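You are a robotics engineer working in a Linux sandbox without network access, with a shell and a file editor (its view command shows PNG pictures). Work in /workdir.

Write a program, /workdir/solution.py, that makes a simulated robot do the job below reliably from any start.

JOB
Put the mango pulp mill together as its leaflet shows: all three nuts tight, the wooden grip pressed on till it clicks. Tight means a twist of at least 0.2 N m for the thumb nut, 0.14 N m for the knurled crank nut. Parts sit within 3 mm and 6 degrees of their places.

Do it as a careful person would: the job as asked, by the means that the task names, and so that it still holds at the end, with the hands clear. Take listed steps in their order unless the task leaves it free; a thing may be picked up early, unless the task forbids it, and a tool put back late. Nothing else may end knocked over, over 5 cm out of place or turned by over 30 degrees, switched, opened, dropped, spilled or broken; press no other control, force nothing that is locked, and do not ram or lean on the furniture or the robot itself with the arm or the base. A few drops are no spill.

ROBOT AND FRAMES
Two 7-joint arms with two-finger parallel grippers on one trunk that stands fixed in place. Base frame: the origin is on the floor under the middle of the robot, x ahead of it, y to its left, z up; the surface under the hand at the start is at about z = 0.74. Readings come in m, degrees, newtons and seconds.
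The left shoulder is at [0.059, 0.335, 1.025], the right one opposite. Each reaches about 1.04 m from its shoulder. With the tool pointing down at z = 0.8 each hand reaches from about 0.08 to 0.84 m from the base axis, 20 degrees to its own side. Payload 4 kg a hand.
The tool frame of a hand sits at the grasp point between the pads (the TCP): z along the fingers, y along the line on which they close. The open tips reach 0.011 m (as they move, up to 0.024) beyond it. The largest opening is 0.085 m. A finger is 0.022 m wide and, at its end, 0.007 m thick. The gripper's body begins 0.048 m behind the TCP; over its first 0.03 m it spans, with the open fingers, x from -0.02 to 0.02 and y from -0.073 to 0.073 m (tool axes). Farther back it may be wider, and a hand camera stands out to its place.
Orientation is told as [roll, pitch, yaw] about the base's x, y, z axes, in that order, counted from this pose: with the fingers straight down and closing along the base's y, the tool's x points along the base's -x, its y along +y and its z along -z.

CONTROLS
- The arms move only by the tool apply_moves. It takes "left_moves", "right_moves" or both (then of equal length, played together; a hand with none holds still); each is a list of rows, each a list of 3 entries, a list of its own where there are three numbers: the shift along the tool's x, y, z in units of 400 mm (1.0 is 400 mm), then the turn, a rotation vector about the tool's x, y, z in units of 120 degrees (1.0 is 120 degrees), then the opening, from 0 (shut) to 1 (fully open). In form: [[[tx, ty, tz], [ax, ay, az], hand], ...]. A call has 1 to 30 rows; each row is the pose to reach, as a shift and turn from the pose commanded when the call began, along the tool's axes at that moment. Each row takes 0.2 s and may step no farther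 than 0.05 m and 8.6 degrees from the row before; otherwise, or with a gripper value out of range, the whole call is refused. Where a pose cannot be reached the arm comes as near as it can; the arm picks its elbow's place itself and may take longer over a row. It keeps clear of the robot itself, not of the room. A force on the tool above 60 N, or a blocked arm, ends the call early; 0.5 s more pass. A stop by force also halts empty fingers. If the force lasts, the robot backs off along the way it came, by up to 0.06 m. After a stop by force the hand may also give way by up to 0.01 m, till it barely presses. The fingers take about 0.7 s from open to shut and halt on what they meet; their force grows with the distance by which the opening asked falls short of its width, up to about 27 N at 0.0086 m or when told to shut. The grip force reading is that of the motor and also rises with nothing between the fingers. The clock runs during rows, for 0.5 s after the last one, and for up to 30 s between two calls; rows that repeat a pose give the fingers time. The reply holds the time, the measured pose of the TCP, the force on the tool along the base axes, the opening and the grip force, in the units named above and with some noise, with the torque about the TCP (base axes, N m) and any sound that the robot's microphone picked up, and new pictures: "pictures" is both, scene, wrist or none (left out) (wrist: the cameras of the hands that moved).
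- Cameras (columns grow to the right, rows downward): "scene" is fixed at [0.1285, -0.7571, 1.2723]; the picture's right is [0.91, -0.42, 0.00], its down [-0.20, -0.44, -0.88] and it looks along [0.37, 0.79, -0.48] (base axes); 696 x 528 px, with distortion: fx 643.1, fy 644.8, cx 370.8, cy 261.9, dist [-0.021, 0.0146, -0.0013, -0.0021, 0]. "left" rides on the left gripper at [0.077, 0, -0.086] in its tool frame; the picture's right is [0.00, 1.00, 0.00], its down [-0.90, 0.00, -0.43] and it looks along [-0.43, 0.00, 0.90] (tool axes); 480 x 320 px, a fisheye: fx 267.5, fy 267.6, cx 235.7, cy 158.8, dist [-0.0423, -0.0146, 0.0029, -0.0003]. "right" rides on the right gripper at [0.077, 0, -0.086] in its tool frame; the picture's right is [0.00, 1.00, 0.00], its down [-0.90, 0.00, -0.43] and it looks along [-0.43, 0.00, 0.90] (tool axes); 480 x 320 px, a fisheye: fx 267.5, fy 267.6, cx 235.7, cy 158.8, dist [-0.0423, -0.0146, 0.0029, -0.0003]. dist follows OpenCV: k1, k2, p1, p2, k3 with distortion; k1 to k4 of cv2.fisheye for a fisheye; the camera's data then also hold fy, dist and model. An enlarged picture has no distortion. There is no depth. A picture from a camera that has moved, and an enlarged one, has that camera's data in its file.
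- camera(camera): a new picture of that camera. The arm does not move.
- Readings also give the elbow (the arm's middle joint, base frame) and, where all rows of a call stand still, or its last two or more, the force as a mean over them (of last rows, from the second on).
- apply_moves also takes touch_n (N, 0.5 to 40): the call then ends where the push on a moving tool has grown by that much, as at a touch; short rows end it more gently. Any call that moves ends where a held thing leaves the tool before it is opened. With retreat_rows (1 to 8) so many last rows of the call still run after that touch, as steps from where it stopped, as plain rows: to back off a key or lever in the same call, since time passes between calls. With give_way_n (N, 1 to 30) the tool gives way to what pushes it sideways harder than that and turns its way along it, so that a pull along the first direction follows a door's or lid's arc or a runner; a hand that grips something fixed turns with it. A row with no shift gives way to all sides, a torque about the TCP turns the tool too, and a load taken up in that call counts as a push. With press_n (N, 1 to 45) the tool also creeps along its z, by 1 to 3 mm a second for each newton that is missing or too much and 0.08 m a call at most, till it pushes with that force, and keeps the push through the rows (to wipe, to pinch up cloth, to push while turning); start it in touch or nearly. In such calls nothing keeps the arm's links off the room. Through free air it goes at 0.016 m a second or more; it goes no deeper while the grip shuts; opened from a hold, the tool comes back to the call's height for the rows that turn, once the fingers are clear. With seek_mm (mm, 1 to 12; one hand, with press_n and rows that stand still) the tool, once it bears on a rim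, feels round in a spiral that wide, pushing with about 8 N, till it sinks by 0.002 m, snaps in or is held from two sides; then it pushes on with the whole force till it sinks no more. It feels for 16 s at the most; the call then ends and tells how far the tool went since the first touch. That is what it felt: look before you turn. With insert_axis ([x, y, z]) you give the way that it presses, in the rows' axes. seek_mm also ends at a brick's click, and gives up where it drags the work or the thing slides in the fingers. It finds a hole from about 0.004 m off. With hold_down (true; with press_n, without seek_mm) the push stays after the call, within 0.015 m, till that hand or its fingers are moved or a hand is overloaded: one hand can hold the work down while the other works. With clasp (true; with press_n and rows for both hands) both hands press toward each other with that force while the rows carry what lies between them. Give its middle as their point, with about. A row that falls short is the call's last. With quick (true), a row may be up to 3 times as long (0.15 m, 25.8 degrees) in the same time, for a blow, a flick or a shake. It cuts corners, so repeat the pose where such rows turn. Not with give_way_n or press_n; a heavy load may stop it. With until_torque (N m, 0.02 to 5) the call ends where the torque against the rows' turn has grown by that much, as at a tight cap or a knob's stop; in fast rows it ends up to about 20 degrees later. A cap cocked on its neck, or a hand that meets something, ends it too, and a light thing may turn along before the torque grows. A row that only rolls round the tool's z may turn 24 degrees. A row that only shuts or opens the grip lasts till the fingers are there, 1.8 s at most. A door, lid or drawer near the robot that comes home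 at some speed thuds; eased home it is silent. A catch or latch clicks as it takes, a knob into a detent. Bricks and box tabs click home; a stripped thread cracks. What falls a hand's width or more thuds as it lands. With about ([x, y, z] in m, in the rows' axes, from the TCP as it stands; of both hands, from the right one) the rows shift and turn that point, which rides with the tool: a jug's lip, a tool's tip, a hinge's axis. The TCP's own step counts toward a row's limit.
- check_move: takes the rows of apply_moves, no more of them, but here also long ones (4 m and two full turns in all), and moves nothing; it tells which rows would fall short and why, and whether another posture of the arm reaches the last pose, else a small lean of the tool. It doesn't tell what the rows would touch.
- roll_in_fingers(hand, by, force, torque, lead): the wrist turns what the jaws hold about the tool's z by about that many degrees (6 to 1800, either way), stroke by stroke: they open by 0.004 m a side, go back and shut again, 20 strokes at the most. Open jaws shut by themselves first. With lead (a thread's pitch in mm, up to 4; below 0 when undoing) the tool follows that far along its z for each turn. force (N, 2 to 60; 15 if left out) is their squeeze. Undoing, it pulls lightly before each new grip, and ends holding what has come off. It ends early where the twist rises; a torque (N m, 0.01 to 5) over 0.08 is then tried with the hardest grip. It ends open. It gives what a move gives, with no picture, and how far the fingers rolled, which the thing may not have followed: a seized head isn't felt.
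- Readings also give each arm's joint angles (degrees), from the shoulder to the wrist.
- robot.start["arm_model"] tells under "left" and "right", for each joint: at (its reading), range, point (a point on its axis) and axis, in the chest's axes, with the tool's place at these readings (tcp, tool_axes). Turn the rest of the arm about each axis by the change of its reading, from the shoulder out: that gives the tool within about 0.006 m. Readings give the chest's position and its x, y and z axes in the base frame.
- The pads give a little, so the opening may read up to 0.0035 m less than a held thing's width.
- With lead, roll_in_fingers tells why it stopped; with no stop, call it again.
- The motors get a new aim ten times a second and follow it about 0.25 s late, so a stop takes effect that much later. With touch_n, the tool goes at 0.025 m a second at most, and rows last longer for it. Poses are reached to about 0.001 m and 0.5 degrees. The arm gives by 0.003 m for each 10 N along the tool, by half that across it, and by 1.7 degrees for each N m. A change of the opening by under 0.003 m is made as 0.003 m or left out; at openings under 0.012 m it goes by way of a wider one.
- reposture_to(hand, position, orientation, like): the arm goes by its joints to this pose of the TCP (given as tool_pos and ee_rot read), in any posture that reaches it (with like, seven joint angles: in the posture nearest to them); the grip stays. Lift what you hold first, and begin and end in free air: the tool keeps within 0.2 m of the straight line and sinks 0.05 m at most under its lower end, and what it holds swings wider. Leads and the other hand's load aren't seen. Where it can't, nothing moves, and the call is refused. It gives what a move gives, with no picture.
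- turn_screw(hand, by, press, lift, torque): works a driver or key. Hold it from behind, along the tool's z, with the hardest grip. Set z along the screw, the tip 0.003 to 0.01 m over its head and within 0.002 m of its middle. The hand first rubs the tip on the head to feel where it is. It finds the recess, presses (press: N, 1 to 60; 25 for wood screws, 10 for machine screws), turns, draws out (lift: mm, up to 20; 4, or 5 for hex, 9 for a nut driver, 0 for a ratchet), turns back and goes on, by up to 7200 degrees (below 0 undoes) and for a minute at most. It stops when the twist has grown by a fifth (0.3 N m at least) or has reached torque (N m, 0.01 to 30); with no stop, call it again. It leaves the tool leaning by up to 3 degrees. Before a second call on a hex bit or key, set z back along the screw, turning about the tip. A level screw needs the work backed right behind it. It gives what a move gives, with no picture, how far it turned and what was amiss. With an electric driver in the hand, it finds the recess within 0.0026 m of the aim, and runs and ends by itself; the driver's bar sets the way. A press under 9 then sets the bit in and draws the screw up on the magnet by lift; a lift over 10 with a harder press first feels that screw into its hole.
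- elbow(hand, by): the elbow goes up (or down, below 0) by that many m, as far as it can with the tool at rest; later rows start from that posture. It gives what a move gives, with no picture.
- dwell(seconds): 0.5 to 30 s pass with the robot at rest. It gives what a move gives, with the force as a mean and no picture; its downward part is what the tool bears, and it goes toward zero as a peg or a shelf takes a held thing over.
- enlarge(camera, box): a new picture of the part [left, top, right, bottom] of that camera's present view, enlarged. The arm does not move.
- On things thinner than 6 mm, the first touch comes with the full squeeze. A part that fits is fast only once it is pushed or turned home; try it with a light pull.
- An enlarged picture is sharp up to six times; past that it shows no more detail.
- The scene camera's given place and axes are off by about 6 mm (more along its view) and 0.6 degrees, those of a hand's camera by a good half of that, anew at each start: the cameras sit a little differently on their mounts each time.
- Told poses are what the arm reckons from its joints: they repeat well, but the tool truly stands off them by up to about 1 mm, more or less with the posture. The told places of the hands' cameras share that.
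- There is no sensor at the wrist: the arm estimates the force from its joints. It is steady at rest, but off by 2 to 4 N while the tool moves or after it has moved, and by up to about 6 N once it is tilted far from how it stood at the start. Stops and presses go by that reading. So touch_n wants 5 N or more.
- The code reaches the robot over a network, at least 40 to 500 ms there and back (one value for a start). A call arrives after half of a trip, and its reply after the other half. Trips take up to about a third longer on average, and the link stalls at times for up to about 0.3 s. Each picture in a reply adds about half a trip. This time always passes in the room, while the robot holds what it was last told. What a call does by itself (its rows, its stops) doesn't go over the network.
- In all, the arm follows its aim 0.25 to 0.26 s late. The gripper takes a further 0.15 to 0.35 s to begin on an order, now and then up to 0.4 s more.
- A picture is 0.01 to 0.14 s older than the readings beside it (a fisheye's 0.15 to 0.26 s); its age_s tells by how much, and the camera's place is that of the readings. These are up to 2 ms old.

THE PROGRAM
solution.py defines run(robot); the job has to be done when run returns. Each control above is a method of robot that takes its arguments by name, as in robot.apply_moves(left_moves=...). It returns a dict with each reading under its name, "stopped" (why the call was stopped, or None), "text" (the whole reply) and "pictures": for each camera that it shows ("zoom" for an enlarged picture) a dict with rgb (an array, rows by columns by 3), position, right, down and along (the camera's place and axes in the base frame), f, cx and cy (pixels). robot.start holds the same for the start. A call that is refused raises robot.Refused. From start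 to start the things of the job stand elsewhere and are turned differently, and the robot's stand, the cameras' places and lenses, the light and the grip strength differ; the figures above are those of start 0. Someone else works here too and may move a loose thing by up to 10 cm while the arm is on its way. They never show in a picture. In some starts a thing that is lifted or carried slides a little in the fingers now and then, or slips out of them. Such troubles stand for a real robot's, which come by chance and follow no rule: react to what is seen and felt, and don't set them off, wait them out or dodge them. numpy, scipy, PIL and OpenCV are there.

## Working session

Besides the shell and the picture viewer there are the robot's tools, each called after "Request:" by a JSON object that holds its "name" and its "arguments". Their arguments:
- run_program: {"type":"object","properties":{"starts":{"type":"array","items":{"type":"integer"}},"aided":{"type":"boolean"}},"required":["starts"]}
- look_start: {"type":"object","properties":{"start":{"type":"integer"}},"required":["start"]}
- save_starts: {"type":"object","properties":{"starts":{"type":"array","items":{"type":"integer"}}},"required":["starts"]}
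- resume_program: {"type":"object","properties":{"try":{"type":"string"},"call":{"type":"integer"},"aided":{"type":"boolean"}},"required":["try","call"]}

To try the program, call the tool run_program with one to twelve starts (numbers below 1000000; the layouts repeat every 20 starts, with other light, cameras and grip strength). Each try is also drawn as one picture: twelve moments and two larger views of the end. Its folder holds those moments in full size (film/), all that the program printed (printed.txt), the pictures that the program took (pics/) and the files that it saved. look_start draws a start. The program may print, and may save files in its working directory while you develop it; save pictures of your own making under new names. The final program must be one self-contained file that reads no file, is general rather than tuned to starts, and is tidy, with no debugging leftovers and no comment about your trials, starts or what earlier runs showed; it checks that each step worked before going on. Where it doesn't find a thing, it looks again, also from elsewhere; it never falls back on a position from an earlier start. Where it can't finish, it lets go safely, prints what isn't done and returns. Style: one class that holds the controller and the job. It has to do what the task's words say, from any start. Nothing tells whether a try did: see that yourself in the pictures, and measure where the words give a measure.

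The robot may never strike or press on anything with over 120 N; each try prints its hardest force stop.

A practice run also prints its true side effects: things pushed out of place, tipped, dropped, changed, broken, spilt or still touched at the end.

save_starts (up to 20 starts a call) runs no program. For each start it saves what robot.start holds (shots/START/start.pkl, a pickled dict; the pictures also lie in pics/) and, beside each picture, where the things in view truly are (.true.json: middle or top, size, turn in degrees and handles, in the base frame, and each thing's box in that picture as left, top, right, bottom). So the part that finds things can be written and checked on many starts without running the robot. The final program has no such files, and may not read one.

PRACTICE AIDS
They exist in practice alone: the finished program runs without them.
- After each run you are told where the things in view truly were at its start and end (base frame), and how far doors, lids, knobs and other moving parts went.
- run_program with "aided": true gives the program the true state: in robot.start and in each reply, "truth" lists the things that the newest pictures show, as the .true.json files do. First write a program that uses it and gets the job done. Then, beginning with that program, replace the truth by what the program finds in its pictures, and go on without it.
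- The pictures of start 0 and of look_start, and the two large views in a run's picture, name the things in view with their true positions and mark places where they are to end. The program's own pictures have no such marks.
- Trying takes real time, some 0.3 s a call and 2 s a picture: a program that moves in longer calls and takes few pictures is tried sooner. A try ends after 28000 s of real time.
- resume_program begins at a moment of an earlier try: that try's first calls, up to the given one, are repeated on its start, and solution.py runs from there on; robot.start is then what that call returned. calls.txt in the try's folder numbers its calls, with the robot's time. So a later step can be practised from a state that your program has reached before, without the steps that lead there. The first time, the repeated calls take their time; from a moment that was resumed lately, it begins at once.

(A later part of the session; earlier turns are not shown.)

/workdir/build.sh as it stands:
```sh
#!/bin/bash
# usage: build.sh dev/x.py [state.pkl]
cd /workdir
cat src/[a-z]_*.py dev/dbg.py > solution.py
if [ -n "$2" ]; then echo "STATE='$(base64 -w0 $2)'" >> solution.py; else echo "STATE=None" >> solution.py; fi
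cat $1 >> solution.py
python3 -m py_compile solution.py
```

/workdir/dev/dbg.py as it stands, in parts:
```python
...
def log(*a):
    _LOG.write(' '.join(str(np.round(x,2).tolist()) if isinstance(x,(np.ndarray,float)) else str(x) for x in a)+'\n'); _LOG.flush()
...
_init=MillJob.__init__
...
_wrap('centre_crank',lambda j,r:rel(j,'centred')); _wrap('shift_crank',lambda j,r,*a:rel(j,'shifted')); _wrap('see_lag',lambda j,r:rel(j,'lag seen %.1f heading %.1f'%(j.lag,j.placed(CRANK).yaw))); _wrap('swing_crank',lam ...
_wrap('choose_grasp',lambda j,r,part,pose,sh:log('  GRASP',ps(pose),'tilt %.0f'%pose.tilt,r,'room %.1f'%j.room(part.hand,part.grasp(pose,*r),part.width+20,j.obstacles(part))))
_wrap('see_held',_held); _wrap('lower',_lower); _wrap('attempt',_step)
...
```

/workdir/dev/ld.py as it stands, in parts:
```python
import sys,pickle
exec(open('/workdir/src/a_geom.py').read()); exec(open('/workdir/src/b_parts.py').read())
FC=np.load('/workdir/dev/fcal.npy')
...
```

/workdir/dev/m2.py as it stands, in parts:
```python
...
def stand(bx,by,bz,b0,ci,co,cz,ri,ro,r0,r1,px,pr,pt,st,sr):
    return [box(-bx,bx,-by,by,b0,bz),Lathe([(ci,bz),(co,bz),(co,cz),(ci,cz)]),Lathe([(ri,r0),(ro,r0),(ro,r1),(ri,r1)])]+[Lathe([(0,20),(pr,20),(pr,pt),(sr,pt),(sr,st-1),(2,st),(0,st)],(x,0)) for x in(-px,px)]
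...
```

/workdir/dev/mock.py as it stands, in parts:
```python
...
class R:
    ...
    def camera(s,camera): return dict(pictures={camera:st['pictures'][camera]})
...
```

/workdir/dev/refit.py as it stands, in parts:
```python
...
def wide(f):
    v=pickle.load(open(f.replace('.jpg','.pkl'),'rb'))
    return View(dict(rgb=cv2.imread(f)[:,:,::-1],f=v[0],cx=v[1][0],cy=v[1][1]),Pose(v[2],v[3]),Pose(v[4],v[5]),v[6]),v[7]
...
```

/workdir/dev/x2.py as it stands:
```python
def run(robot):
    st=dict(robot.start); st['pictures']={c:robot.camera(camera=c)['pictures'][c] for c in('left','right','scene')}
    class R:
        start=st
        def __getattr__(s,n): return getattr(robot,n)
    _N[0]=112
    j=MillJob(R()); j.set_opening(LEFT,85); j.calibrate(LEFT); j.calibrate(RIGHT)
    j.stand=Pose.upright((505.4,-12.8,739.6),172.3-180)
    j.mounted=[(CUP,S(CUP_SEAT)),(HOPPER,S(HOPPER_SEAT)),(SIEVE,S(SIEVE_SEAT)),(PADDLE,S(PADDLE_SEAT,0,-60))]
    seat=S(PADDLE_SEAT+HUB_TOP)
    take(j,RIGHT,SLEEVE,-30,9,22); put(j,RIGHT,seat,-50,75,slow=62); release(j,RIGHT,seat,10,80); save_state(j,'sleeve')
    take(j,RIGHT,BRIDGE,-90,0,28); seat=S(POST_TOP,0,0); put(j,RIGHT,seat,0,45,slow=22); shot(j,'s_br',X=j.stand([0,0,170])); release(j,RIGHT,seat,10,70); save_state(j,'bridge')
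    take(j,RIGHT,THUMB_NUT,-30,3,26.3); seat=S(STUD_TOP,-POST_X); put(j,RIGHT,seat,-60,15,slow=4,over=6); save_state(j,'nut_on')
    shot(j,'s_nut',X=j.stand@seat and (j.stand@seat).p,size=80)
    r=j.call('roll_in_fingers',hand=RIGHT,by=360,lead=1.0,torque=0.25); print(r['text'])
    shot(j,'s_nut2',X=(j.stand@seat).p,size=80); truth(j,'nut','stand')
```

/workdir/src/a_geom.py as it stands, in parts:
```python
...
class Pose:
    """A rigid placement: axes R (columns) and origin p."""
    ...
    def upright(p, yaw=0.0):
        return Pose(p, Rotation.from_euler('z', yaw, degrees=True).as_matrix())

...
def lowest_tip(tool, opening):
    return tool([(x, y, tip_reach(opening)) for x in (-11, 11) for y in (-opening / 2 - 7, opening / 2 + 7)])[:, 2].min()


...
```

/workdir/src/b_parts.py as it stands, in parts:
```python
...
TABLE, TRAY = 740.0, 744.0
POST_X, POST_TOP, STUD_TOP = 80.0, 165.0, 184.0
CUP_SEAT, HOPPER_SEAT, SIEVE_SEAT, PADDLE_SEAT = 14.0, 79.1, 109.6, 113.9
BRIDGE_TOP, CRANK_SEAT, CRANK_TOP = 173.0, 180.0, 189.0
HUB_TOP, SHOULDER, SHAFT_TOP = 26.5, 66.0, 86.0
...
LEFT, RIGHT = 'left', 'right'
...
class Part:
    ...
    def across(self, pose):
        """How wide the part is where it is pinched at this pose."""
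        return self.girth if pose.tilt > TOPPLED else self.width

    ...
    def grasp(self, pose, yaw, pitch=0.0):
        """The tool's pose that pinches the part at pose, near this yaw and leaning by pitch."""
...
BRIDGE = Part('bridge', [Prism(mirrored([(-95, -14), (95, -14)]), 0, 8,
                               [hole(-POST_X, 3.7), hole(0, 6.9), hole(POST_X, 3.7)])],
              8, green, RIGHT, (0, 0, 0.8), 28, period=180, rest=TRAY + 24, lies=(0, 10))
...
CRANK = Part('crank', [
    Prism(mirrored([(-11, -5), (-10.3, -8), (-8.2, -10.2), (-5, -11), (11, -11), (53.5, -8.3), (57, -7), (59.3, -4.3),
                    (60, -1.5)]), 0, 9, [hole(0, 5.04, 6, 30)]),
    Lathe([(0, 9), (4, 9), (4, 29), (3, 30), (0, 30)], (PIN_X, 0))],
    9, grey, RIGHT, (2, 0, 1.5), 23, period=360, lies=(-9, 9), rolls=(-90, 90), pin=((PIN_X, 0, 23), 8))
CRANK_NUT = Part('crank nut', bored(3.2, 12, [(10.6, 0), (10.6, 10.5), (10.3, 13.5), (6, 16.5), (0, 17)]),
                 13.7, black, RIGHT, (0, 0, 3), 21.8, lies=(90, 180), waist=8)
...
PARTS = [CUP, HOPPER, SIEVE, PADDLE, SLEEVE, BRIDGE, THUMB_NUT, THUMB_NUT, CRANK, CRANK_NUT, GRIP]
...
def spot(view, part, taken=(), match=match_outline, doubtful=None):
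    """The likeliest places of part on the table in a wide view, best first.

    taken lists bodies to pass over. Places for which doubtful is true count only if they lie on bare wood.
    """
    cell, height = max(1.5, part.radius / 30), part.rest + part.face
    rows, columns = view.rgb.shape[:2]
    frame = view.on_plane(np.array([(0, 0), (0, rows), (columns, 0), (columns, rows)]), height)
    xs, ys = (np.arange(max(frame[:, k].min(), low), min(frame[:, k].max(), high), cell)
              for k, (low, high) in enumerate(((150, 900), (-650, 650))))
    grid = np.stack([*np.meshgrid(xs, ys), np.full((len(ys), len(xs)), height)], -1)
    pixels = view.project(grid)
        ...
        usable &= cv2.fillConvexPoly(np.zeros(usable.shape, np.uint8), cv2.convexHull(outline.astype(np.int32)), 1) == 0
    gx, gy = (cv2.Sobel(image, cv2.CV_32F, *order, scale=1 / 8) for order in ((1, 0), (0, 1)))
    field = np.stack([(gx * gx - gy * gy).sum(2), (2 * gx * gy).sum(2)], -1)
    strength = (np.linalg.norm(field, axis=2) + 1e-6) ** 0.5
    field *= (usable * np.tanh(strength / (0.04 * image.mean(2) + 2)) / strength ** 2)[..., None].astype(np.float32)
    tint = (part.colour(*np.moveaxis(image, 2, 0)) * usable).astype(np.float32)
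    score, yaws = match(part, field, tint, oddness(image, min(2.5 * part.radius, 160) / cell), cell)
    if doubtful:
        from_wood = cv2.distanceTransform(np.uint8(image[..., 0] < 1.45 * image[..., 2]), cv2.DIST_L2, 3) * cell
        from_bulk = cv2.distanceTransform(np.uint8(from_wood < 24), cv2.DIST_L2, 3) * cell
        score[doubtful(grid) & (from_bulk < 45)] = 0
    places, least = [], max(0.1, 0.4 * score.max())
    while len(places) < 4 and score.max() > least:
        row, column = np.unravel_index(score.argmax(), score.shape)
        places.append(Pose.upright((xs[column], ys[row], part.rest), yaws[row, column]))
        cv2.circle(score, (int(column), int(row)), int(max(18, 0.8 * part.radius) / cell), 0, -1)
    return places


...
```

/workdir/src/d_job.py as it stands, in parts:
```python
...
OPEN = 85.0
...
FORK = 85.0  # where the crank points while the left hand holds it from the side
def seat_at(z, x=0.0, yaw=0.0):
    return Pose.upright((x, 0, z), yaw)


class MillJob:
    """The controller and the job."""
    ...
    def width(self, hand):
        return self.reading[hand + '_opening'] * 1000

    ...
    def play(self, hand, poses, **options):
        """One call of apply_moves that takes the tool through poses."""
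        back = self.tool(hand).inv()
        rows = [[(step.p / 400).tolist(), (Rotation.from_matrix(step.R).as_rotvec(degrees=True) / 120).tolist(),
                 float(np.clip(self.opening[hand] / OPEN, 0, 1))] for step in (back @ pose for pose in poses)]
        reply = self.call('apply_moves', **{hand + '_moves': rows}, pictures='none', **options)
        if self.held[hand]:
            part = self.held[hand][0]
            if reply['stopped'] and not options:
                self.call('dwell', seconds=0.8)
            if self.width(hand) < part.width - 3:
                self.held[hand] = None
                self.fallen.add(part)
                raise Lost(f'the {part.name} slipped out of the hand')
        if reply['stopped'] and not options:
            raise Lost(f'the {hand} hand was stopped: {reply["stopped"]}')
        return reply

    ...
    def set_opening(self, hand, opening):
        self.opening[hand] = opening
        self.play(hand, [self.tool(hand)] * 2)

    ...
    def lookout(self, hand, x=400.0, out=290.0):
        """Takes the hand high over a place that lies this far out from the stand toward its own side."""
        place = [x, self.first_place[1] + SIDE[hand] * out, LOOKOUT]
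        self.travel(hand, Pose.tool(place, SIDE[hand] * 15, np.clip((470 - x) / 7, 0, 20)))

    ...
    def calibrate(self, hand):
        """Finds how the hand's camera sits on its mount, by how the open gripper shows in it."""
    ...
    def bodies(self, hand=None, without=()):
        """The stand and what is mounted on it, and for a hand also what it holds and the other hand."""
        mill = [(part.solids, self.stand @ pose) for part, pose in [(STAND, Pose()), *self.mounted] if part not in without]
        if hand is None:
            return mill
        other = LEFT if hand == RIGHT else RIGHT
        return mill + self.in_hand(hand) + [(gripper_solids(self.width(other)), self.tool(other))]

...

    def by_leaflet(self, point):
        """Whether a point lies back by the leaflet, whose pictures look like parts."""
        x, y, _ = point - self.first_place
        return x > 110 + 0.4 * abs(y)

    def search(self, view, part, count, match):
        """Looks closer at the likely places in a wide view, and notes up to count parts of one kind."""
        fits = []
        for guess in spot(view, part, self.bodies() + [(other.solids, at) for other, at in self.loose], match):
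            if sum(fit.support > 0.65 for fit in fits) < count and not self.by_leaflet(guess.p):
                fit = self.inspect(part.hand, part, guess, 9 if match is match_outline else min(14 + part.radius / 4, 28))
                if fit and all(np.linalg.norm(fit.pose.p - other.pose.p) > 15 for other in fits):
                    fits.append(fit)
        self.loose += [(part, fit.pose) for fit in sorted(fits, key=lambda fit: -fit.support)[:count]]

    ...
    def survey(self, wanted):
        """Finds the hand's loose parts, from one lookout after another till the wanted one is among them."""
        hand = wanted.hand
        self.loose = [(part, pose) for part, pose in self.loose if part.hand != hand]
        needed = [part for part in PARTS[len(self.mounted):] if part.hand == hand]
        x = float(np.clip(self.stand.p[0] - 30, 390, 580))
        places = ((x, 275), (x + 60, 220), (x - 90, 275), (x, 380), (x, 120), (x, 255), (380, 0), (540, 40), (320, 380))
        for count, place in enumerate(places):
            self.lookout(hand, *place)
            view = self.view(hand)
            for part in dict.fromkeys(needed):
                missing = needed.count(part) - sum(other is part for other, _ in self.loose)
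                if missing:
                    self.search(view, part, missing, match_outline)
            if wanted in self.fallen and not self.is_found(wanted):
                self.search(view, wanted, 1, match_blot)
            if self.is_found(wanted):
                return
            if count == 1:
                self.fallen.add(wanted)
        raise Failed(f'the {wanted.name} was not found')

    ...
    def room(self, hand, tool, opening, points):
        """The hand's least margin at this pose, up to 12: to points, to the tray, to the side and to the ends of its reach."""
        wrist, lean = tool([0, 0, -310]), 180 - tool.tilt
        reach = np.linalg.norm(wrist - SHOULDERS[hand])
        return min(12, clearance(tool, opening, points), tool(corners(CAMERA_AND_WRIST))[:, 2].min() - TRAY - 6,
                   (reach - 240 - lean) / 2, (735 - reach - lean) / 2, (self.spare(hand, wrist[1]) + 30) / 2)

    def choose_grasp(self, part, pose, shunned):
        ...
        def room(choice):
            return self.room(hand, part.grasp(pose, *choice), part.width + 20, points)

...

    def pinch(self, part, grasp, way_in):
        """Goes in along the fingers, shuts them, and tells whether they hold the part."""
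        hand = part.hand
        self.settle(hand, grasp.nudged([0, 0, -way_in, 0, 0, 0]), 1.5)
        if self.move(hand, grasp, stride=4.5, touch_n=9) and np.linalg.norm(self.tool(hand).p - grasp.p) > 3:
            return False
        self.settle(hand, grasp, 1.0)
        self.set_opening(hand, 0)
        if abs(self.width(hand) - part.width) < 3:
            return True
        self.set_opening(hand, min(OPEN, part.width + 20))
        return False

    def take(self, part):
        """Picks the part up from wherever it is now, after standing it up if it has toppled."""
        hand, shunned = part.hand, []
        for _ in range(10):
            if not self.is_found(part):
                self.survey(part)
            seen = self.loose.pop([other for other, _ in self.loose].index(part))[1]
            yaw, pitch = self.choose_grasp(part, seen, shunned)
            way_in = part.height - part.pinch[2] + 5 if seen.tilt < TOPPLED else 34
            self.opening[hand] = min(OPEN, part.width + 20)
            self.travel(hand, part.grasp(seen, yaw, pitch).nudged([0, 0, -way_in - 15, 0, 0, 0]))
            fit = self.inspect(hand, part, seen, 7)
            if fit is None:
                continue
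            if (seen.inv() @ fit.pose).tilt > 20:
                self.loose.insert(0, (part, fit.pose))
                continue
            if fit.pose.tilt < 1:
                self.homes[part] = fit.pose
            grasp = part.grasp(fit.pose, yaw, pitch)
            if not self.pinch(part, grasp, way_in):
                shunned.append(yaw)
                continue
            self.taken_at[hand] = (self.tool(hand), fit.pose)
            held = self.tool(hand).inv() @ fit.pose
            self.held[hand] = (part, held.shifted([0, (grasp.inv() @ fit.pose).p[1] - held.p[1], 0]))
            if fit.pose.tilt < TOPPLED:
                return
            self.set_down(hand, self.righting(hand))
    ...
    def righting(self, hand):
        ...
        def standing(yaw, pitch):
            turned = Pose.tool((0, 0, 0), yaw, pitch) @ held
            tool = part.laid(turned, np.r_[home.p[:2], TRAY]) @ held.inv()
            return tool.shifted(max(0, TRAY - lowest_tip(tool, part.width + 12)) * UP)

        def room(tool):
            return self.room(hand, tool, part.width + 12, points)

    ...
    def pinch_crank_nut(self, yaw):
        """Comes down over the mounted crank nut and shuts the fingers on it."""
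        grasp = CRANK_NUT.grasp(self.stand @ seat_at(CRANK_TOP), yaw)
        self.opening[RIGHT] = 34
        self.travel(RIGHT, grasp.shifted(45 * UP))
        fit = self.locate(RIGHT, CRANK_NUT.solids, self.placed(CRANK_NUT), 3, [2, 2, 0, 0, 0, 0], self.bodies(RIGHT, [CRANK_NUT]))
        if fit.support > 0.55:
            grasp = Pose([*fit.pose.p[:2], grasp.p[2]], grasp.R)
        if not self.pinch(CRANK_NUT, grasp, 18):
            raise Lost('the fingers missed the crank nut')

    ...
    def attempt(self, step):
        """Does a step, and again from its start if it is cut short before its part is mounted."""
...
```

```bash
cd /workdir; python3 - <<'E'
p='src/b_parts.py'
s=open(p).read()
def rep(old,new):
    global s
    assert s.count(old)==1,(s.count(old),old)
    s=s.replace(old,new)
rep('''        from_wood = cv2.distanceTransform(np.uint8(image[..., 0] < 1.45 * image[..., 2]), cv2.DIST_L2, 3) * cell
        from_bulk = cv2.distanceTransform(np.uint8(from_wood < 24), cv2.DIST_L2, 3) * cell
        score[doubtful(grid) & (from_bulk < 45)] = 0
''','''        covered = cv2.medianBlur(np.uint8(image[..., 0] < 1.45 * image[..., 2]), 2 * int(25 / cell) + 1)
        bulky = cv2.distanceTransform(covered, cv2.DIST_L2, 3) * cell > 24
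        score[doubtful(grid) & (cv2.distanceTransform(np.uint8(~bulky), cv2.DIST_L2, 3) * cell < 50)] = 0
''')
rep("Places for which doubtful is true count only if they lie on bare wood.","Places for which doubtful is true count only where little hides the table's wood.")
open(p,'w').write(s)

p='src/d_job.py'
s=open(p).read()
rep("if self.width(hand) < part.width - 3:\n                self.held","if self.width(hand) < part.girth - 3:\n                self.held")
rep('''    def by_leaflet(self, point):
        """Whether a point lies back by the leaflet, whose pictures look like parts."""
        x, y, _ = point - self.first_place
''','''    def by_leaflet(self, points):
        """Which points lie back by the leaflet, whose pictures look like parts."""
        x, y, _ = np.moveaxis(points - self.first_place, -1, 0)
''')
rep('''        for guess in spot(view, part, self.bodies() + [(other.solids, at) for other, at in self.loose], match):
            if sum(fit.support > 0.65 for fit in fits) < count and not self.by_leaflet(guess.p):
''','''        for guess in spot(view, part, self.bodies() + [(other.solids, at) for other, at in self.loose], match, self.by_leaflet):
            if sum(fit.support > 0.65 for fit in fits) < count:
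''')
rep('''        places = ((x, 275), (x + 60, 220), (x - 90, 275), (x, 380), (x, 120), (x, 255), (380, 0), (540, 40), (320, 380))
        for count, place in enumerate(places):
            self.lookout(hand, *place)
''','''        self.opening[hand] = OPEN
        for count, place in enumerate([(x, 275), (x + 60, 220), (650, 330), (x - 90, 275), (x, 380), (x, 120), (x, 255),
                                       (380, 0), (540, 40), (320, 380), (650, 200)]):
            self.lookout(hand, *place)
''')
rep("part.grasp(pose, *choice), part.width + 20, points)","part.grasp(pose, *choice), part.across(pose) + 20, points)")
rep('''    def pinch(self, part, grasp, way_in):
        """Goes in along the fingers, shuts them, and tells whether they hold the part."""
        hand = part.hand
''','''    def pinch(self, hand, grasp, width, way_in):
        """Goes in along the fingers, shuts them, and tells whether they hold something that wide."""
''')
rep("abs(self.width(hand) - part.width) < 3:","abs(self.width(hand) - width) < 3:")
rep("        self.set_opening(hand, min(OPEN, part.width + 20))\n        return False","        self.set_opening(hand, min(OPEN, width + 20))\n        return False")
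rep("self.opening[hand] = min(OPEN, part.width + 20)","self.opening[hand] = min(OPEN, part.across(seen) + 20)")
rep("self.pinch(part, grasp, way_in)","self.pinch(hand, grasp, part.across(fit.pose), way_in)")
rep("self.pinch(CRANK_NUT, grasp, 18)","self.pinch(RIGHT, grasp, CRANK_NUT.width, 18)")
rep("lowest_tip(tool, part.width + 12)","lowest_tip(tool, part.girth + 12)")
rep("self.room(hand, tool, part.width + 12, points)","self.room(hand, tool, part.girth + 12, points)")
open(p,'w').write(s)
E
sed -i 's/part.grasp(pose,\*r),part.width+20/part.grasp(pose,*r),part.across(pose)+20/' dev/dbg.py
cat > dev/x1.py <<'E'
def rebuild(robot,start_pics,stand,n):
    j=MillJob.__new__(MillJob)
    class R:
        start=dict(robot.start,pictures=start_pics)
    _init(j,R); j.robot=robot; j.reading=robot.start; _JOB[0]=j; j.scene=start_pics['scene']
    j.stand=Pose.upright([*stand[:2],TABLE],stand[2]); j.first_place=j.stand.p
    seats=[seat_at(CUP_SEAT),seat_at(HOPPER_SEAT),seat_at(SIEVE_SEAT),seat_at(PADDLE_SEAT,yaw=FORK-stand[2]),seat_at(PADDLE_SEAT+HUB_TOP),seat_at(POST_TOP),seat_at(BRIDGE_TOP,-POST_X),seat_at(BRIDGE_TOP,POST_X)]
    j.mounted=list(zip(PARTS,seats))[:n]
    return j
def fresh(robot):
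    return {c:robot.camera(camera=c)['pictures'][c] for c in ('left','right','scene')}
E
cat dev/x1.py > dev/x2.py; cat >> dev/x2.py <<'E'
def run(robot):
    j=rebuild(robot,fresh(robot),(509,-82,-82),8); j.lettering=0
    j.homes[BRIDGE]=Pose.upright((579,-380,768),-98); j.homes[CRANK]=Pose.upright((506,-360,744),-98)
    j.calibrate(RIGHT); j.fallen.add(CRANK)
    j.attempt(j.mount_crank)
    for pl in ((380,0),(540,40),(320,380),(650,200),(650,330)):
        try: j.lookout(RIGHT,*pl)
        except Failed as e: log('FAIL',pl,e)
E
./build.sh dev/x2.py
```

```text
(no output)
```

Request:
{"name": "resume_program", "arguments": {"try": "031_start64", "call": 226, "aided": true}}

```text
start 64: the program ran to its end; ended at 1495 s after 157 calls; force stops 1, the hardest at 76 N; side effects: none; picture: runs/032_start64/film.png
truly, at the start (base frame, m): pulp mill stand middle [0.509, -0.082, 0.832], turned -82.0 degrees; pulp cup middle [0.414, 0.105, 0.773], turned -87.0 degrees; mill hopper middle [0.562, 0.239, 0.779], turned -87.0 degrees; sieve disc middle [0.417, 0.23, 0.752], turned -87.0 degrees; mill paddle middle [0.545, 0.105, 0.787], turned -87.0 degrees; shaft sleeve middle [0.517, -0.285, 0.755], turned -98.0 degrees; mill bridge middle [0.579, -0.38, 0.772], turned -98.0 degrees; mill crank middle [0.503, -0.384, 0.759], turned -98.0 degrees; thumb nut middle [0.398, -0.273, 0.753], turned -98.0 degrees; thumb nut middle [0.388, -0.342, 0.753], turned -98.0 degrees; knurled crank nut middle [0.376, -0.422, 0.752], turned -98.0 degrees; crank grip middle [0.434, -0.445, 0.761], turned -98.0 degrees; mill crank tray middle [0.48, -0.366, 0.754], turned -98.0 degrees; mill bowl tray middle [0.495, 0.18, 0.747], turned -87.0 degrees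; pulp mill leaflet middle [0.79, -0.035, 0.873], turned -84.0 degrees
truly, at the end (base frame, m): pulp mill stand middle [0.509, -0.082, 0.832], turned -82.0 degrees; pulp cup middle [0.508, -0.082, 0.783], turned -68.0 degrees; mill hopper middle [0.509, -0.081, 0.854], turned -68.0 degrees; sieve disc middle [0.508, -0.081, 0.858], turned -68.0 degrees; mill paddle middle [0.517, -0.086, 0.896], turned -36.0 degrees; shaft sleeve middle [0.51, -0.08, 0.892], turned -117.0 degrees; mill bridge middle [0.509, -0.082, 0.909], turned -82.0 degrees; mill crank middle [0.512, -0.055, 0.933], turned 84.0 degrees; thumb nut middle [0.497, -0.002, 0.922], turned -131.0 degrees; thumb nut middle [0.52, -0.161, 0.922], turned -130.0 degrees; knurled crank nut middle [0.388, -0.427, 0.752], turned -97.0 degrees; crank grip middle [0.446, -0.449, 0.761], turned -97.0 degrees; mill bowl tray middle [0.495, 0.18, 0.747], turned -87.0 degrees; mill crank tray middle [0.491, -0.369, 0.754], turned -97.0 degrees; ripe mango bottle middle [0.585, -0.76, 0.814], turned -40.0 degrees; green mango bottle middle [0.745, -0.76, 0.814], turned 10.0 degrees
```

```bash
cd /workdir; grep -v "FIT" runs/032_start64/log.txt | cut -c1-260 | head -150
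```

```text
  #1 t818 r apply  (399.9 -372.0 1069.7 | 0.2 9.9 -14.9) F [1.9, 0.1, -0.1] Mz 0.03 w 85.2 j67 89 167 el 142 -385 1434
ATTEMPT
MOUNT_CRANK
TAKE crank
SURVEY crank
  #3 t820 r apply  (479.2 -357.5 1069.3 | -0.2 0.3 -15.1) F [2.2, 1.8, -0.2] Mz 0.06 w 85.2 j67 82 160 el 172 -387 1426
  SPOT crank (485 -380 57) (513 -340 -116) (599 -432 179) (551 -426 -2)
  SPOT crank nut (376 -420 -0)
  SPOT grip (432 -443 -0)
CHOOSE_GRASP crank
  GRASP (513.9 -345.1 755.5 | 90.2 -2.6 65.7) tilt 90 (np.float64(335.6653273045706), np.int64(-25)) room 11.3
  #9 t889 r apply  (445.3 -367.9 982.8 | -0.1 -25.2 -24.4) F [1.3, 0.3, -1.1] Mz 0.19 w 27.6 j67 34 135 el 71 -341 1445
  #10 t892 r apply  (446.4 -369.0 817.0 | 0.4 -24.9 -24.6) F [0.7, 0.4, -1.5] Mz 0.16 w 27.9 j67 -17 90 el 248 -190 1374
  #12 t921 r apply  (452.2 -372.2 802.9 | -0.2 -24.9 -24.4) F [2.4, 0.5, -0.7] Mz -0.05 w 27.6 j67 -20 92 el 268 -175 1356
  #13 t923 r apply {'touch_n': 9} (466.3 -378.7 772.5 | -0.1 -25.0 -23.9) F [1.9, 1.0, 0.0] Mz -0.1 w 27.6 j67 -27 95 el 309 -155 1315
  #14 t925 r apply  (466.6 -378.6 772.5 | -0.1 -25.3 -24.0) F [0.7, 1.0, -1.0] Mz -0.04 w 8.1 j67 -28 96 el 310 -153 1314
RIGHTING right
SET_DOWN right
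  #15 t928 r apply  (466.8 -378.3 986.3 | 0.2 -25.1 -24.1) F [2.6, 2.0, -2.6] Mz -0.21 w 8.1 j67 36 134 el 89 -362 1443
  #16 t932 r apply  (488.2 -358.2 985.9 | 0.2 2.9 -91.0) F [2.1, 0.2, 0.0] Mz 0.12 w 8.1 j67 67 84 el 198 -410 1414
  #17 t935 r apply  (509.5 -336.2 986.3 | 0.2 31.2 -158.2) F [2.2, 2.8, -0.9] Mz 0.15 w 8.1 j67 28 52 el 110 -374 1440
  #18 t940 r apply  (531.6 -314.6 986.2 | 0.9 59.2 136.0) F [3.0, -0.5, -1.2] Mz 0.06 w 8.1 j67 16 -71 el 91 3 1280
  #19 t942 r apply  (530.7 -313.4 796.0 | -0.2 58.8 135.0) F [1.3, 0.8, -2.8] Mz -0.02 w 8.1 j67 -2 -83 el 161 66 1125
  #20 t946 r apply {'touch_n': 7} (532.0 -313.7 777.3 | -0.1 58.9 134.6) F [1.2, -0.9, -1.7] Mz 0.25 w 8.1 j67 -1 -84 el 165 69 1106 stopped in row 13 (right hand): TOUCH
  #21 t947 r apply  (531.9 -314.6 777.2 | -0.1 58.9 134.6) F [0.4, -1.1, -2.4] Mz 0.34 w 20.0 j67 -2 -84 el 166 69 1106
  #22 t949 r apply  (515.9 -299.2 790.3 | -0.1 58.9 134.6) F [3.4, 0.6, -1.4] Mz -0.09 w 20.0 j67 2 -84 el 137 73 1117
SURVEY crank
  #23 t951 r apply  (515.9 -299.7 982.5 | 0.0 58.7 134.8) F [1.1, 0.0, -1.9] Mz 0.1 w 85.2 j67 19 -69 el 70 10 1272
  #24 t956 r apply  (497.4 -327.9 1026.0 | 0.3 29.5 -119.8) F [2.6, 0.2, 0.4] Mz 0.29 w 85.2 j67 71 20 el 191 -667 1240
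  #25 t959 r elbow {'by': 0.2} (497.5 -327.9 1026.4 | 0.3 29.5 -119.9) F [2.7, -0.7, 1.1] Mz 0.22 w 85.2 j67 57 82 el 135 -435 1426
  #26 t962 r apply  (488.5 -342.6 1048.1 | 0.1 15.0 -67.6) F [2.0, 1.4, -0.5] Mz 0.25 w 85.2 j67 85 106 el 212 -467 1393
  #27 t966 r apply  (479.0 -356.8 1070.0 | -0.1 0.0 -15.1) F [0.5, 1.6, 0.0] Mz 0.01 w 85.2 j67 85 147 el 184 -460 1406
  SPOT crank (505 -358 36) (543 -326 -138)
  SPOT crank nut (376 -420 -0)
  SPOT grip (432 -444 -0)
CHOOSE_GRASP crank
  GRASP (505.7 -358.3 744.0 | 0.0 0.0 38.2) tilt 0 (np.float64(218.20411180340713), 0) room 12.0
  #32 t1004 r apply  (493.1 -356.6 1027.0 | -0.1 -0.3 -78.2) F [0.4, 0.7, 0.7] Mz 0.21 w 42.8 j67 76 90 el 196 -422 1413
  #33 t1007 r apply  (507.1 -357.0 982.8 | -0.2 0.0 -141.7) F [1.9, 0.5, 0.8] Mz 0.04 w 42.8 j67 69 29 el 220 -410 1406
  #34 t1009 r apply  (507.6 -356.9 818.0 | -0.0 0.1 -142.1) F [1.6, 0.7, -1.5] Mz 0.13 w 42.8 j67 44 17 el 302 -443 1350
  #36 t1035 r apply  (507.6 -357.7 804.2 | 0.0 0.1 -141.6) F [1.7, 0.9, -0.6] Mz 0.01 w 42.8 j67 42 16 el 311 -445 1343
  #37 t1038 r apply {'touch_n': 9} (507.6 -357.3 770.3 | 0.0 0.1 -141.6) F [2.2, -0.3, -0.2] Mz 0.18 w 42.8 j67 39 10 el 331 -459 1320
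  #38 t1039 r apply  (507.6 -357.7 770.7 | 0.3 -0.2 -142.0) F [1.7, 1.5, -0.4] Mz 0.07 w 24.1 j67 40 10 el 332 -456 1321
  #39 t1041 r apply  (507.8 -358.6 912.9 | 0.4 -0.1 -142.1) F [1.9, 2.2, 0.7] Mz 0.1 w 0.0 j67 59 19 el 251 -448 1381 stopped in row 5 (right hand): the held thing left the tool; the commanded pose is now the measured one
  #40 t1042 r dwell {'seconds': 0.8} (507.9 -358.4 913.0 | 0.3 -0.2 -142.0) F [3.1, 2.6, 0.4] Mz 0.07 w 0.0 j67 59 19 el 252 -448 1380
!!! mount_crank Lost the crank slipped out of the hand
  TRUE pulp mill stand [0.509, -0.082, 0.832] yaw -82.0 tilt 0 [0.74, 0.924]
  TRUE pulp cup [0.508, -0.082, 0.783] yaw -68.0 tilt 0 [0.754, 0.812]
  TRUE mill hopper [0.509, -0.081, 0.854] yaw -68.0 tilt 0 [0.819, 0.889]
  TRUE sieve disc [0.509, -0.082, 0.858] yaw -68.0 tilt 0 [0.85, 0.867]
  TRUE mill paddle [0.517, -0.087, 0.896] yaw -36.0 tilt 0 [0.853, 0.939]
  TRUE shaft sleeve [0.51, -0.081, 0.892] yaw -117.0 tilt 0 [0.881, 0.904]
  TRUE mill bridge [0.509, -0.082, 0.909] yaw -82.0 tilt 0 [0.905, 0.913]
  TRUE mill crank [0.533, -0.38, 0.755] yaw 6.0 tilt 90 [0.74, 0.769]
  TRUE thumb nut [0.497, -0.002, 0.922] yaw -131.0 tilt 0 [0.913, 0.931]
  TRUE thumb nut [0.52, -0.161, 0.922] yaw -130.0 tilt 0 [0.913, 0.931]
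  TRUE knurled crank nut [0.376, -0.422, 0.752] yaw -98.0 tilt 0 [0.744, 0.761]
  TRUE crank grip [0.434, -0.445, 0.761] yaw -98.0 tilt 0 [0.744, 0.778]
  TRUE mill crank tray [0.48, -0.366, 0.754] yaw -98.0 tilt 0 [0.74, 0.768]
  TRUE mill bowl tray [0.495, 0.18, 0.747] yaw -87.0 tilt 0 [0.74, 0.754]
  TRUE ripe mango bottle [0.585, -0.76, 0.814] yaw -40.0 tilt 0 [0.74, 0.888]
  TRUE pulp mill leaflet [0.79, -0.035, 0.873] yaw -84.0 tilt 0 [0.74, 1.005]
MOUNT_CRANK
TAKE crank
SURVEY crank
  #43 t1045 r apply  (507.7 -358.2 983.2 | 0.6 0.0 -142.0) F [0.0, 1.7, -0.9] Mz 0.05 w 84.8 j67 70 23 el 221 -436 1399
  #44 t1048 r apply  (493.2 -357.7 1026.2 | 0.0 0.3 -78.4) F [2.1, 0.2, -2.0] Mz 0.13 w 84.8 j67 80 80 el 208 -480 1389
  #45 t1051 r apply  (479.2 -357.0 1069.7 | 0.1 0.1 -15.0) F [0.0, -0.8, -0.4] Mz -0.08 w 84.8 j67 93 133 el 217 -530 1360
  SPOT crank (514 -394 11) (562 -382 -167) (590 -432 172) (288 -476 -88)
  SPOT crank nut (376 -420 -0)
  SPOT grip (433 -444 -0)
CHOOSE_GRASP crank
  GRASP (509.0 -388.0 755.8 | 89.9 -3.7 -174.1) tilt 90 (np.float64(95.85698718449063), np.int64(-40)) room 0.0
  #50 t1089 r apply  (493.8 -372.1 1055.9 | -0.1 -7.0 -56.4) F [2.7, 2.4, 0.1] Mz 0.03 w 27.6 j67 83 97 el 194 -482 1394
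  #51 t1092 r apply  (511.9 -392.6 1037.1 | -0.3 -14.9 -108.5) F [1.7, -0.5, -0.2] Mz 0.03 w 27.6 j67 90 50 el 251 -435 1385
  #52 t1094 r apply  (529.7 -411.6 1018.9 | 0.1 -23.5 -160.5) F [0.7, -0.6, -0.9] Mz 0.07 w 27.6 j67 108 11 el 337 -425 1328
  #53 t1097 r apply  (547.2 -431.2 1001.0 | -0.1 -31.5 147.6) F [1.0, 1.7, -0.4] Mz 0.16 w 27.6 j67 118 -23 el 375 -457 1274
  #54 t1099 r apply  (565.6 -450.6 983.1 | -0.1 -40.3 96.2) F [1.1, -0.6, 0.2] Mz 0.13 w 27.6 j67 94 -64 el 291 -565 1287
  #55 t1102 r apply  (565.7 -450.6 808.8 | 0.1 -39.9 95.7) F [2.7, 1.9, 0.6] Mz 0.19 w 27.6 j67 75 -56 el 324 -598 1214
  #57 t1130 r apply  (564.8 -439.7 796.8 | 0.1 -39.9 95.7) F [1.1, 0.6, 0.2] Mz 0.11 w 27.6 j67 73 -56 el 327 -597 1210
  #58 t1132 r apply {'touch_n': 9} (561.7 -418.1 771.0 | 0.1 -39.9 96.2) F [0.7, 1.1, 1.8] Mz -0.03 w 27.6 j67 68 -55 el 336 -595 1201
  #59 t1134 r apply  (561.7 -417.8 771.8 | 0.1 -39.9 96.3) F [1.9, 1.9, 3.6] Mz 0.11 w 0.0 j67 68 -55 el 336 -594 1202
  #60 t1135 r apply  (561.4 -418.2 771.4 | 0.1 -39.9 96.3) F [1.2, 1.7, 0.6] Mz 0.03 w 27.9 j67 68 -55 el 336 -594 1202
SURVEY crank
  #61 t1137 r apply  (561.1 -418.8 983.3 | -0.3 -40.1 96.3) F [-0.5, 0.0, -1.1] Mz -0.1 w 85.2 j67 90 -65 el 284 -553 1302
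  #62 t1140 r apply  (547.5 -408.9 997.0 | 0.0 -33.5 137.9) F [-0.9, 0.4, 0.3] Mz -0.11 w 85.2 j67 114 -41 el 361 -499 1267
  #63 t1142 r apply  (530.6 -396.0 1015.5 | 0.1 -24.9 -170.7) F [0.2, 1.3, -0.8] Mz 0.09 w 85.2 j67 113 -3 el 353 -446 1304
  #64 t1145 r apply  (512.9 -383.0 1034.1 | 0.1 -16.7 -118.6) F [-1.5, 0.8, -2.3] Mz -0.06 w 85.2 j67 98 34 el 280 -454 1361
  #65 t1148 r apply  (496.6 -370.0 1051.1 | 0.1 -8.2 -66.8) F [1.0, 0.7, -0.8] Mz 0.11 w 85.2 j67 90 78 el 225 -515 1365
  #66 t1151 r apply  (478.4 -356.8 1070.2 | 0.1 0.3 -15.1) F [2.6, 1.9, -1.1] Mz 0.0 w 85.2 j67 101 123 el 253 -565 1316
  SPOT crank (573 -382 -167) (525 -396 14) (579 -324 -5) (629 -328 175)
  SPOT crank nut (388 -426 -0)
  SPOT grip (445 -448 -0)
CHOOSE_GRASP crank
  GRASP (522.8 -398.5 755.4 | -89.9 5.2 -170.7) tilt 90 (np.float64(279.28297948573027), np.int64(-45)) room 0.0
  #72 t1220 r apply  (506.1 -344.2 1041.8 | 0.1 -15.1 -36.7) F [4.1, 1.3, -0.9] Mz 0.07 w 28.3 j67 85 96 el 229 -528 1356
  #73 t1222 r apply  (533.0 -331.7 1012.0 | -0.2 -29.9 -58.6) F [3.3, 0.5, -1.7] Mz -0.13 w 27.9 j67 85 64 el 272 -440 1371
  #74 t1224 r apply  (560.8 -318.2 983.4 | 0.4 -45.0 -81.5) F [0.4, 0.3, -1.8] Mz 0.18 w 28.3 j67 102 41 el 362 -344 1318
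  #75 t1226 r apply  (566.4 -302.4 851.4 | 1.2 -30.8 -78.9) F [2.7, 2.3, -1.7] Mz -0.07 w 28.3 j67 87 33 el 404 -401 1257 stops so far: 1, the hardest at 76 N stopped in row 7 (right hand): the force on the tool passed its limit at 76 N (the readings are from 
!!! take Lost the right hand was stopped: stopped in row 7 (right hand): the force on the tool passed its limit at 76 N (the readings are from after the stop); the commanded pose is now the measured one
  TRUE pulp mill stand [0.509, -0.082, 0.832] yaw -82.0 tilt 0 [0.74, 0.924]
  TRUE pulp cup [0.508, -0.082, 0.783] yaw -68.0 tilt 0 [0.754, 0.812]
  TRUE mill hopper [0.509, -0.081, 0.854] yaw -68.0 tilt 0 [0.819, 0.889]
  TRUE sieve disc [0.509, -0.082, 0.858] yaw -68.0 tilt 0 [0.85, 0.867]
  TRUE mill paddle [0.517, -0.087, 0.896] yaw -36.0 tilt 0 [0.853, 0.939]
  TRUE shaft sleeve [0.51, -0.081, 0.892] yaw -117.0 tilt 0 [0.881, 0.904]
  TRUE mill bridge [0.509, -0.082, 0.909] yaw -82.0 tilt 0 [0.905, 0.913]
  TRUE mill crank [0.544, -0.381, 0.755] yaw 8.0 tilt 90 [0.74, 0.769]
  TRUE thumb nut [0.497, -0.002, 0.922] yaw -131.0 tilt 0 [0.913, 0.931]
  TRUE thumb nut [0.52, -0.161, 0.922] yaw -130.0 tilt 0 [0.913, 0.931]
  TRUE knurled crank nut [0.388, -0.427, 0.752] yaw -97.0 tilt 0 [0.744, 0.761]
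  TRUE crank grip [0.446, -0.449, 0.761] yaw -97.0 tilt 0 [0.744, 0.778]
  TRUE mill crank tray [0.491, -0.369, 0.754] yaw -97.0 tilt 0 [0.74, 0.768]
  TRUE mill bowl tray [0.495, 0.18, 0.747] yaw -87.0 tilt 0 [0.74, 0.754]
  TRUE pulp mill leaflet [0.79, -0.035, 0.873] yaw -84.0 tilt 0 [0.74, 1.005]
MOUNT_CRANK
TAKE crank
SURVEY crank
  #78 t1229 r apply  (564.2 -299.7 985.4 | 2.2 -34.5 -80.3) F [2.7, 0.5, -1.0] Mz -0.17 w 85.2 j67 99 43 el 357 -384 1318 stops so far: 1, the hardest at 76 N
  #79 t1232 r apply  (522.0 -328.4 1027.6 | 0.9 -17.2 -47.4) F [0.8, 1.2, 0.2] Mz 0.21 w 85.2 j67 88 80 el 269 -516 1339 stops so far: 1, the hardest at 76 N
  #80 t1234 r apply  (500.0 -342.1 1049.1 | 0.4 -8.4 -31.2) F [3.3, 0.3, 0.2] Mz -0.03 w 85.2 j67 94 101 el 259 -560 1316 stops so far: 1, the hardest at 76 N
  #81 t1236 r apply  (479.2 -356.8 1069.7 | 0.1 -0.3 -15.0) F [1.9, 0.5, -0.7] Mz 0.21 w 85.2 j67 103 121 el 262 -573 1303 stops so far: 1, the hardest at 76 N
  SPOT crank (524 -396 14) (572 -382 -167) (290 -526 93) (382 -250 -9)
  SPOT crank nut (389 -426 -0)
  SPOT grip (446 -448 -0)
CHOOSE_GRASP crank
  GRASP (521.3 -398.5 755.7 | -90.1 -3.5 -172.3) tilt 90 (np.float64(277.6778440204163), np.int64(-40)) room 0.0
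  #86 t1274 r apply  (506.9 -346.0 1040.5 | -0.5 -13.4 -37.2) F [2.1, 0.2, -0.5] Mz 0.19 w 28.3 j67 89 94 el 247 -539 1339 stops so far: 1, the hardest at 76 N
  #87 t1276 r apply  (533.8 -335.5 1012.2 | 0.1 -26.7 -60.3) F [2.2, 0.7, -2.7] Mz 0.1 w 28.3 j67 88 64 el 281 -460 1359 stops so far: 1, the hardest at 76 N
  #88 t1278 r apply  (561.7 -323.9 982.5 | -0.2 -40.1 -81.9) F [2.3, -1.5, -1.3] Mz -0.01 w 28.3 j67 102 42 el 363 -372 1314 stops so far: 1, the hardest at 76 N
  #89 t1281 r apply  (562.8 -324.4 808.6 | 0.3 -39.8 -82.5) F [1.4, 0.5, -2.5] Mz -0.01 w 28.3 j67 90 26 el 430 -366 1223 stops so far: 1, the hardest at 76 N
  #91 t1310 r apply  (562.8 -335.4 797.2 | 0.0 -40.2 -82.4) F [2.3, 1.1, -2.4] Mz -0.15 w 28.3 j67 89 25 el 433 -371 1216 stops so far: 1, the hardest at 76 N
  #92 t1313 r apply {'touch_n': 9} (566.5 -358.7 770.7 | -0.0 -40.2 -81.9) F [1.7, 0.2, -2.6] Mz -0.05 w 28.3 j67 87 25 el 438 -387 1201 stops so far: 1, the hardest at 76 N
  #93 t1314 r apply  (566.7 -357.2 771.8 | 0.2 -39.8 -82.1) F [3.8, -0.4, -0.6] Mz -0.14 w 28.3 j67 86 25 el 436 -386 1205 stops so far: 1, the hardest at 76 N
  #94 t1316 r apply  (566.7 -357.2 771.8 | 0.3 -39.8 -82.1) F [4.0, -0.4, -0.7] Mz -0.14 w 8.1 j67 86 25 el 436 -386 1205 stops so far: 1, the hardest at 76 N
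RIGHTING right
SET_DOWN right
  #95 t1318 r apply  (567.4 -357.6 984.9 | -0.1 -39.5 -82.2) F [0.2, 0.6, -4.4] Mz 0.19 w 8.1 j67 99 46 el 352 -393 1322 stops so far: 1, the hardest at 76 N
  #96 t1321 r apply  (530.3 -362.0 985.2 | 0.1 -9.4 -134.8) F [1.9, 0.6, -3.9] Mz -0.17 w 8.1 j67 89 16 el 296 -480 1340 stops so far: 1, the hardest at 76 N
  #97 t1323 r apply  (504.4 -364.6 985.6 | -0.1 10.6 -169.9) F [2.1, 1.9, -0.3] Mz 0.02 w 8.1 j67 58 -10 el 173 -476 1403 stops so far: 1, the hardest at 76 N
  #98 t1326 r apply  (480.0 -366.7 986.0 | 0.2 31.0 155.4) F [3.6, 0.7, -2.1] Mz 0.03 w 8.1 j67 30 -61 el 92 -344 1444 stops so far: 1, the hardest at 76 N
  #99 t1328 r apply  (454.1 -368.7 985.1 | -0.2 51.0 119.8) F [1.8, 0.2, -1.7] Mz -0.02 w 8.1 j67 81 -144 el 241 -361 1404 stops so far: 1, the hardest at 76 N
  #100 t1332 r apply  (454.9 -369.9 799.1 | 0.2 50.8 120.3) F [4.2, -1.5, -3.5] Mz -0.19 w 8.1 j67 117 -175 el 461 -425 1113 stops so far: 1, the hardest at 76 N
  #101 t1334 r apply {'touch_n': 7} (456.3 -370.0 784.4 | 0.2 50.8 120.3) F [1.6, -0.6, -4.7] Mz -0.16 w 8.1 j67 117 -176 el 464 -423 1100 right hand out of reach, approached as far as the arm can: row 9 (row 9: joint 6, 7 at its end (1 is at the shoulder); sh
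  #102 t1335 r apply  (456.8 -369.9 784.5 | 0.2 50.8 120.3) F [0.7, -0.5, -2.7] Mz -0.05 w 20.0 j67 117 -176 el 464 -424 1100 stops so far: 1, the hardest at 76 N
  #103 t1337 r apply  (454.1 -361.9 792.9 | 0.8 50.5 120.8) F [2.6, 0.5, -2.0] Mz -0.03 w 20.0 j67 117 -176 el 464 -417 1107 right hand out of reach, approached as far as the arm can: row 4 (row 4: joint 6, 7 at its end (1 is at the shoulder); short by 0.007 m
SURVEY crank
  #104 t1339 r apply  (454.6 -362.1 983.9 | 1.1 50.4 121.1) F [3.1, 3.1, -3.6] Mz -0.32 w 85.2 j67 100 -149 el 311 -418 1351 stops so far: 1, the hardest at 76 N
  #105 t1342 r apply  (463.1 -360.5 1011.6 | 0.9 33.6 -164.5) F [0.6, 0.0, -0.9] Mz 0.26 w 85.2 j67 83 -53 el 196 -690 1196 stops so far: 1, the hardest at 76 N
  #106 t1345 r elbow {'by': 0.2} (462.6 -360.6 1011.2 | 0.6 33.6 -164.5) F [2.7, 1.6, -0.7] Mz 0.08 w 85.2 j67 34 -19 el 39 -537 1391 stops so far: 1, the hardest at 76 N
```

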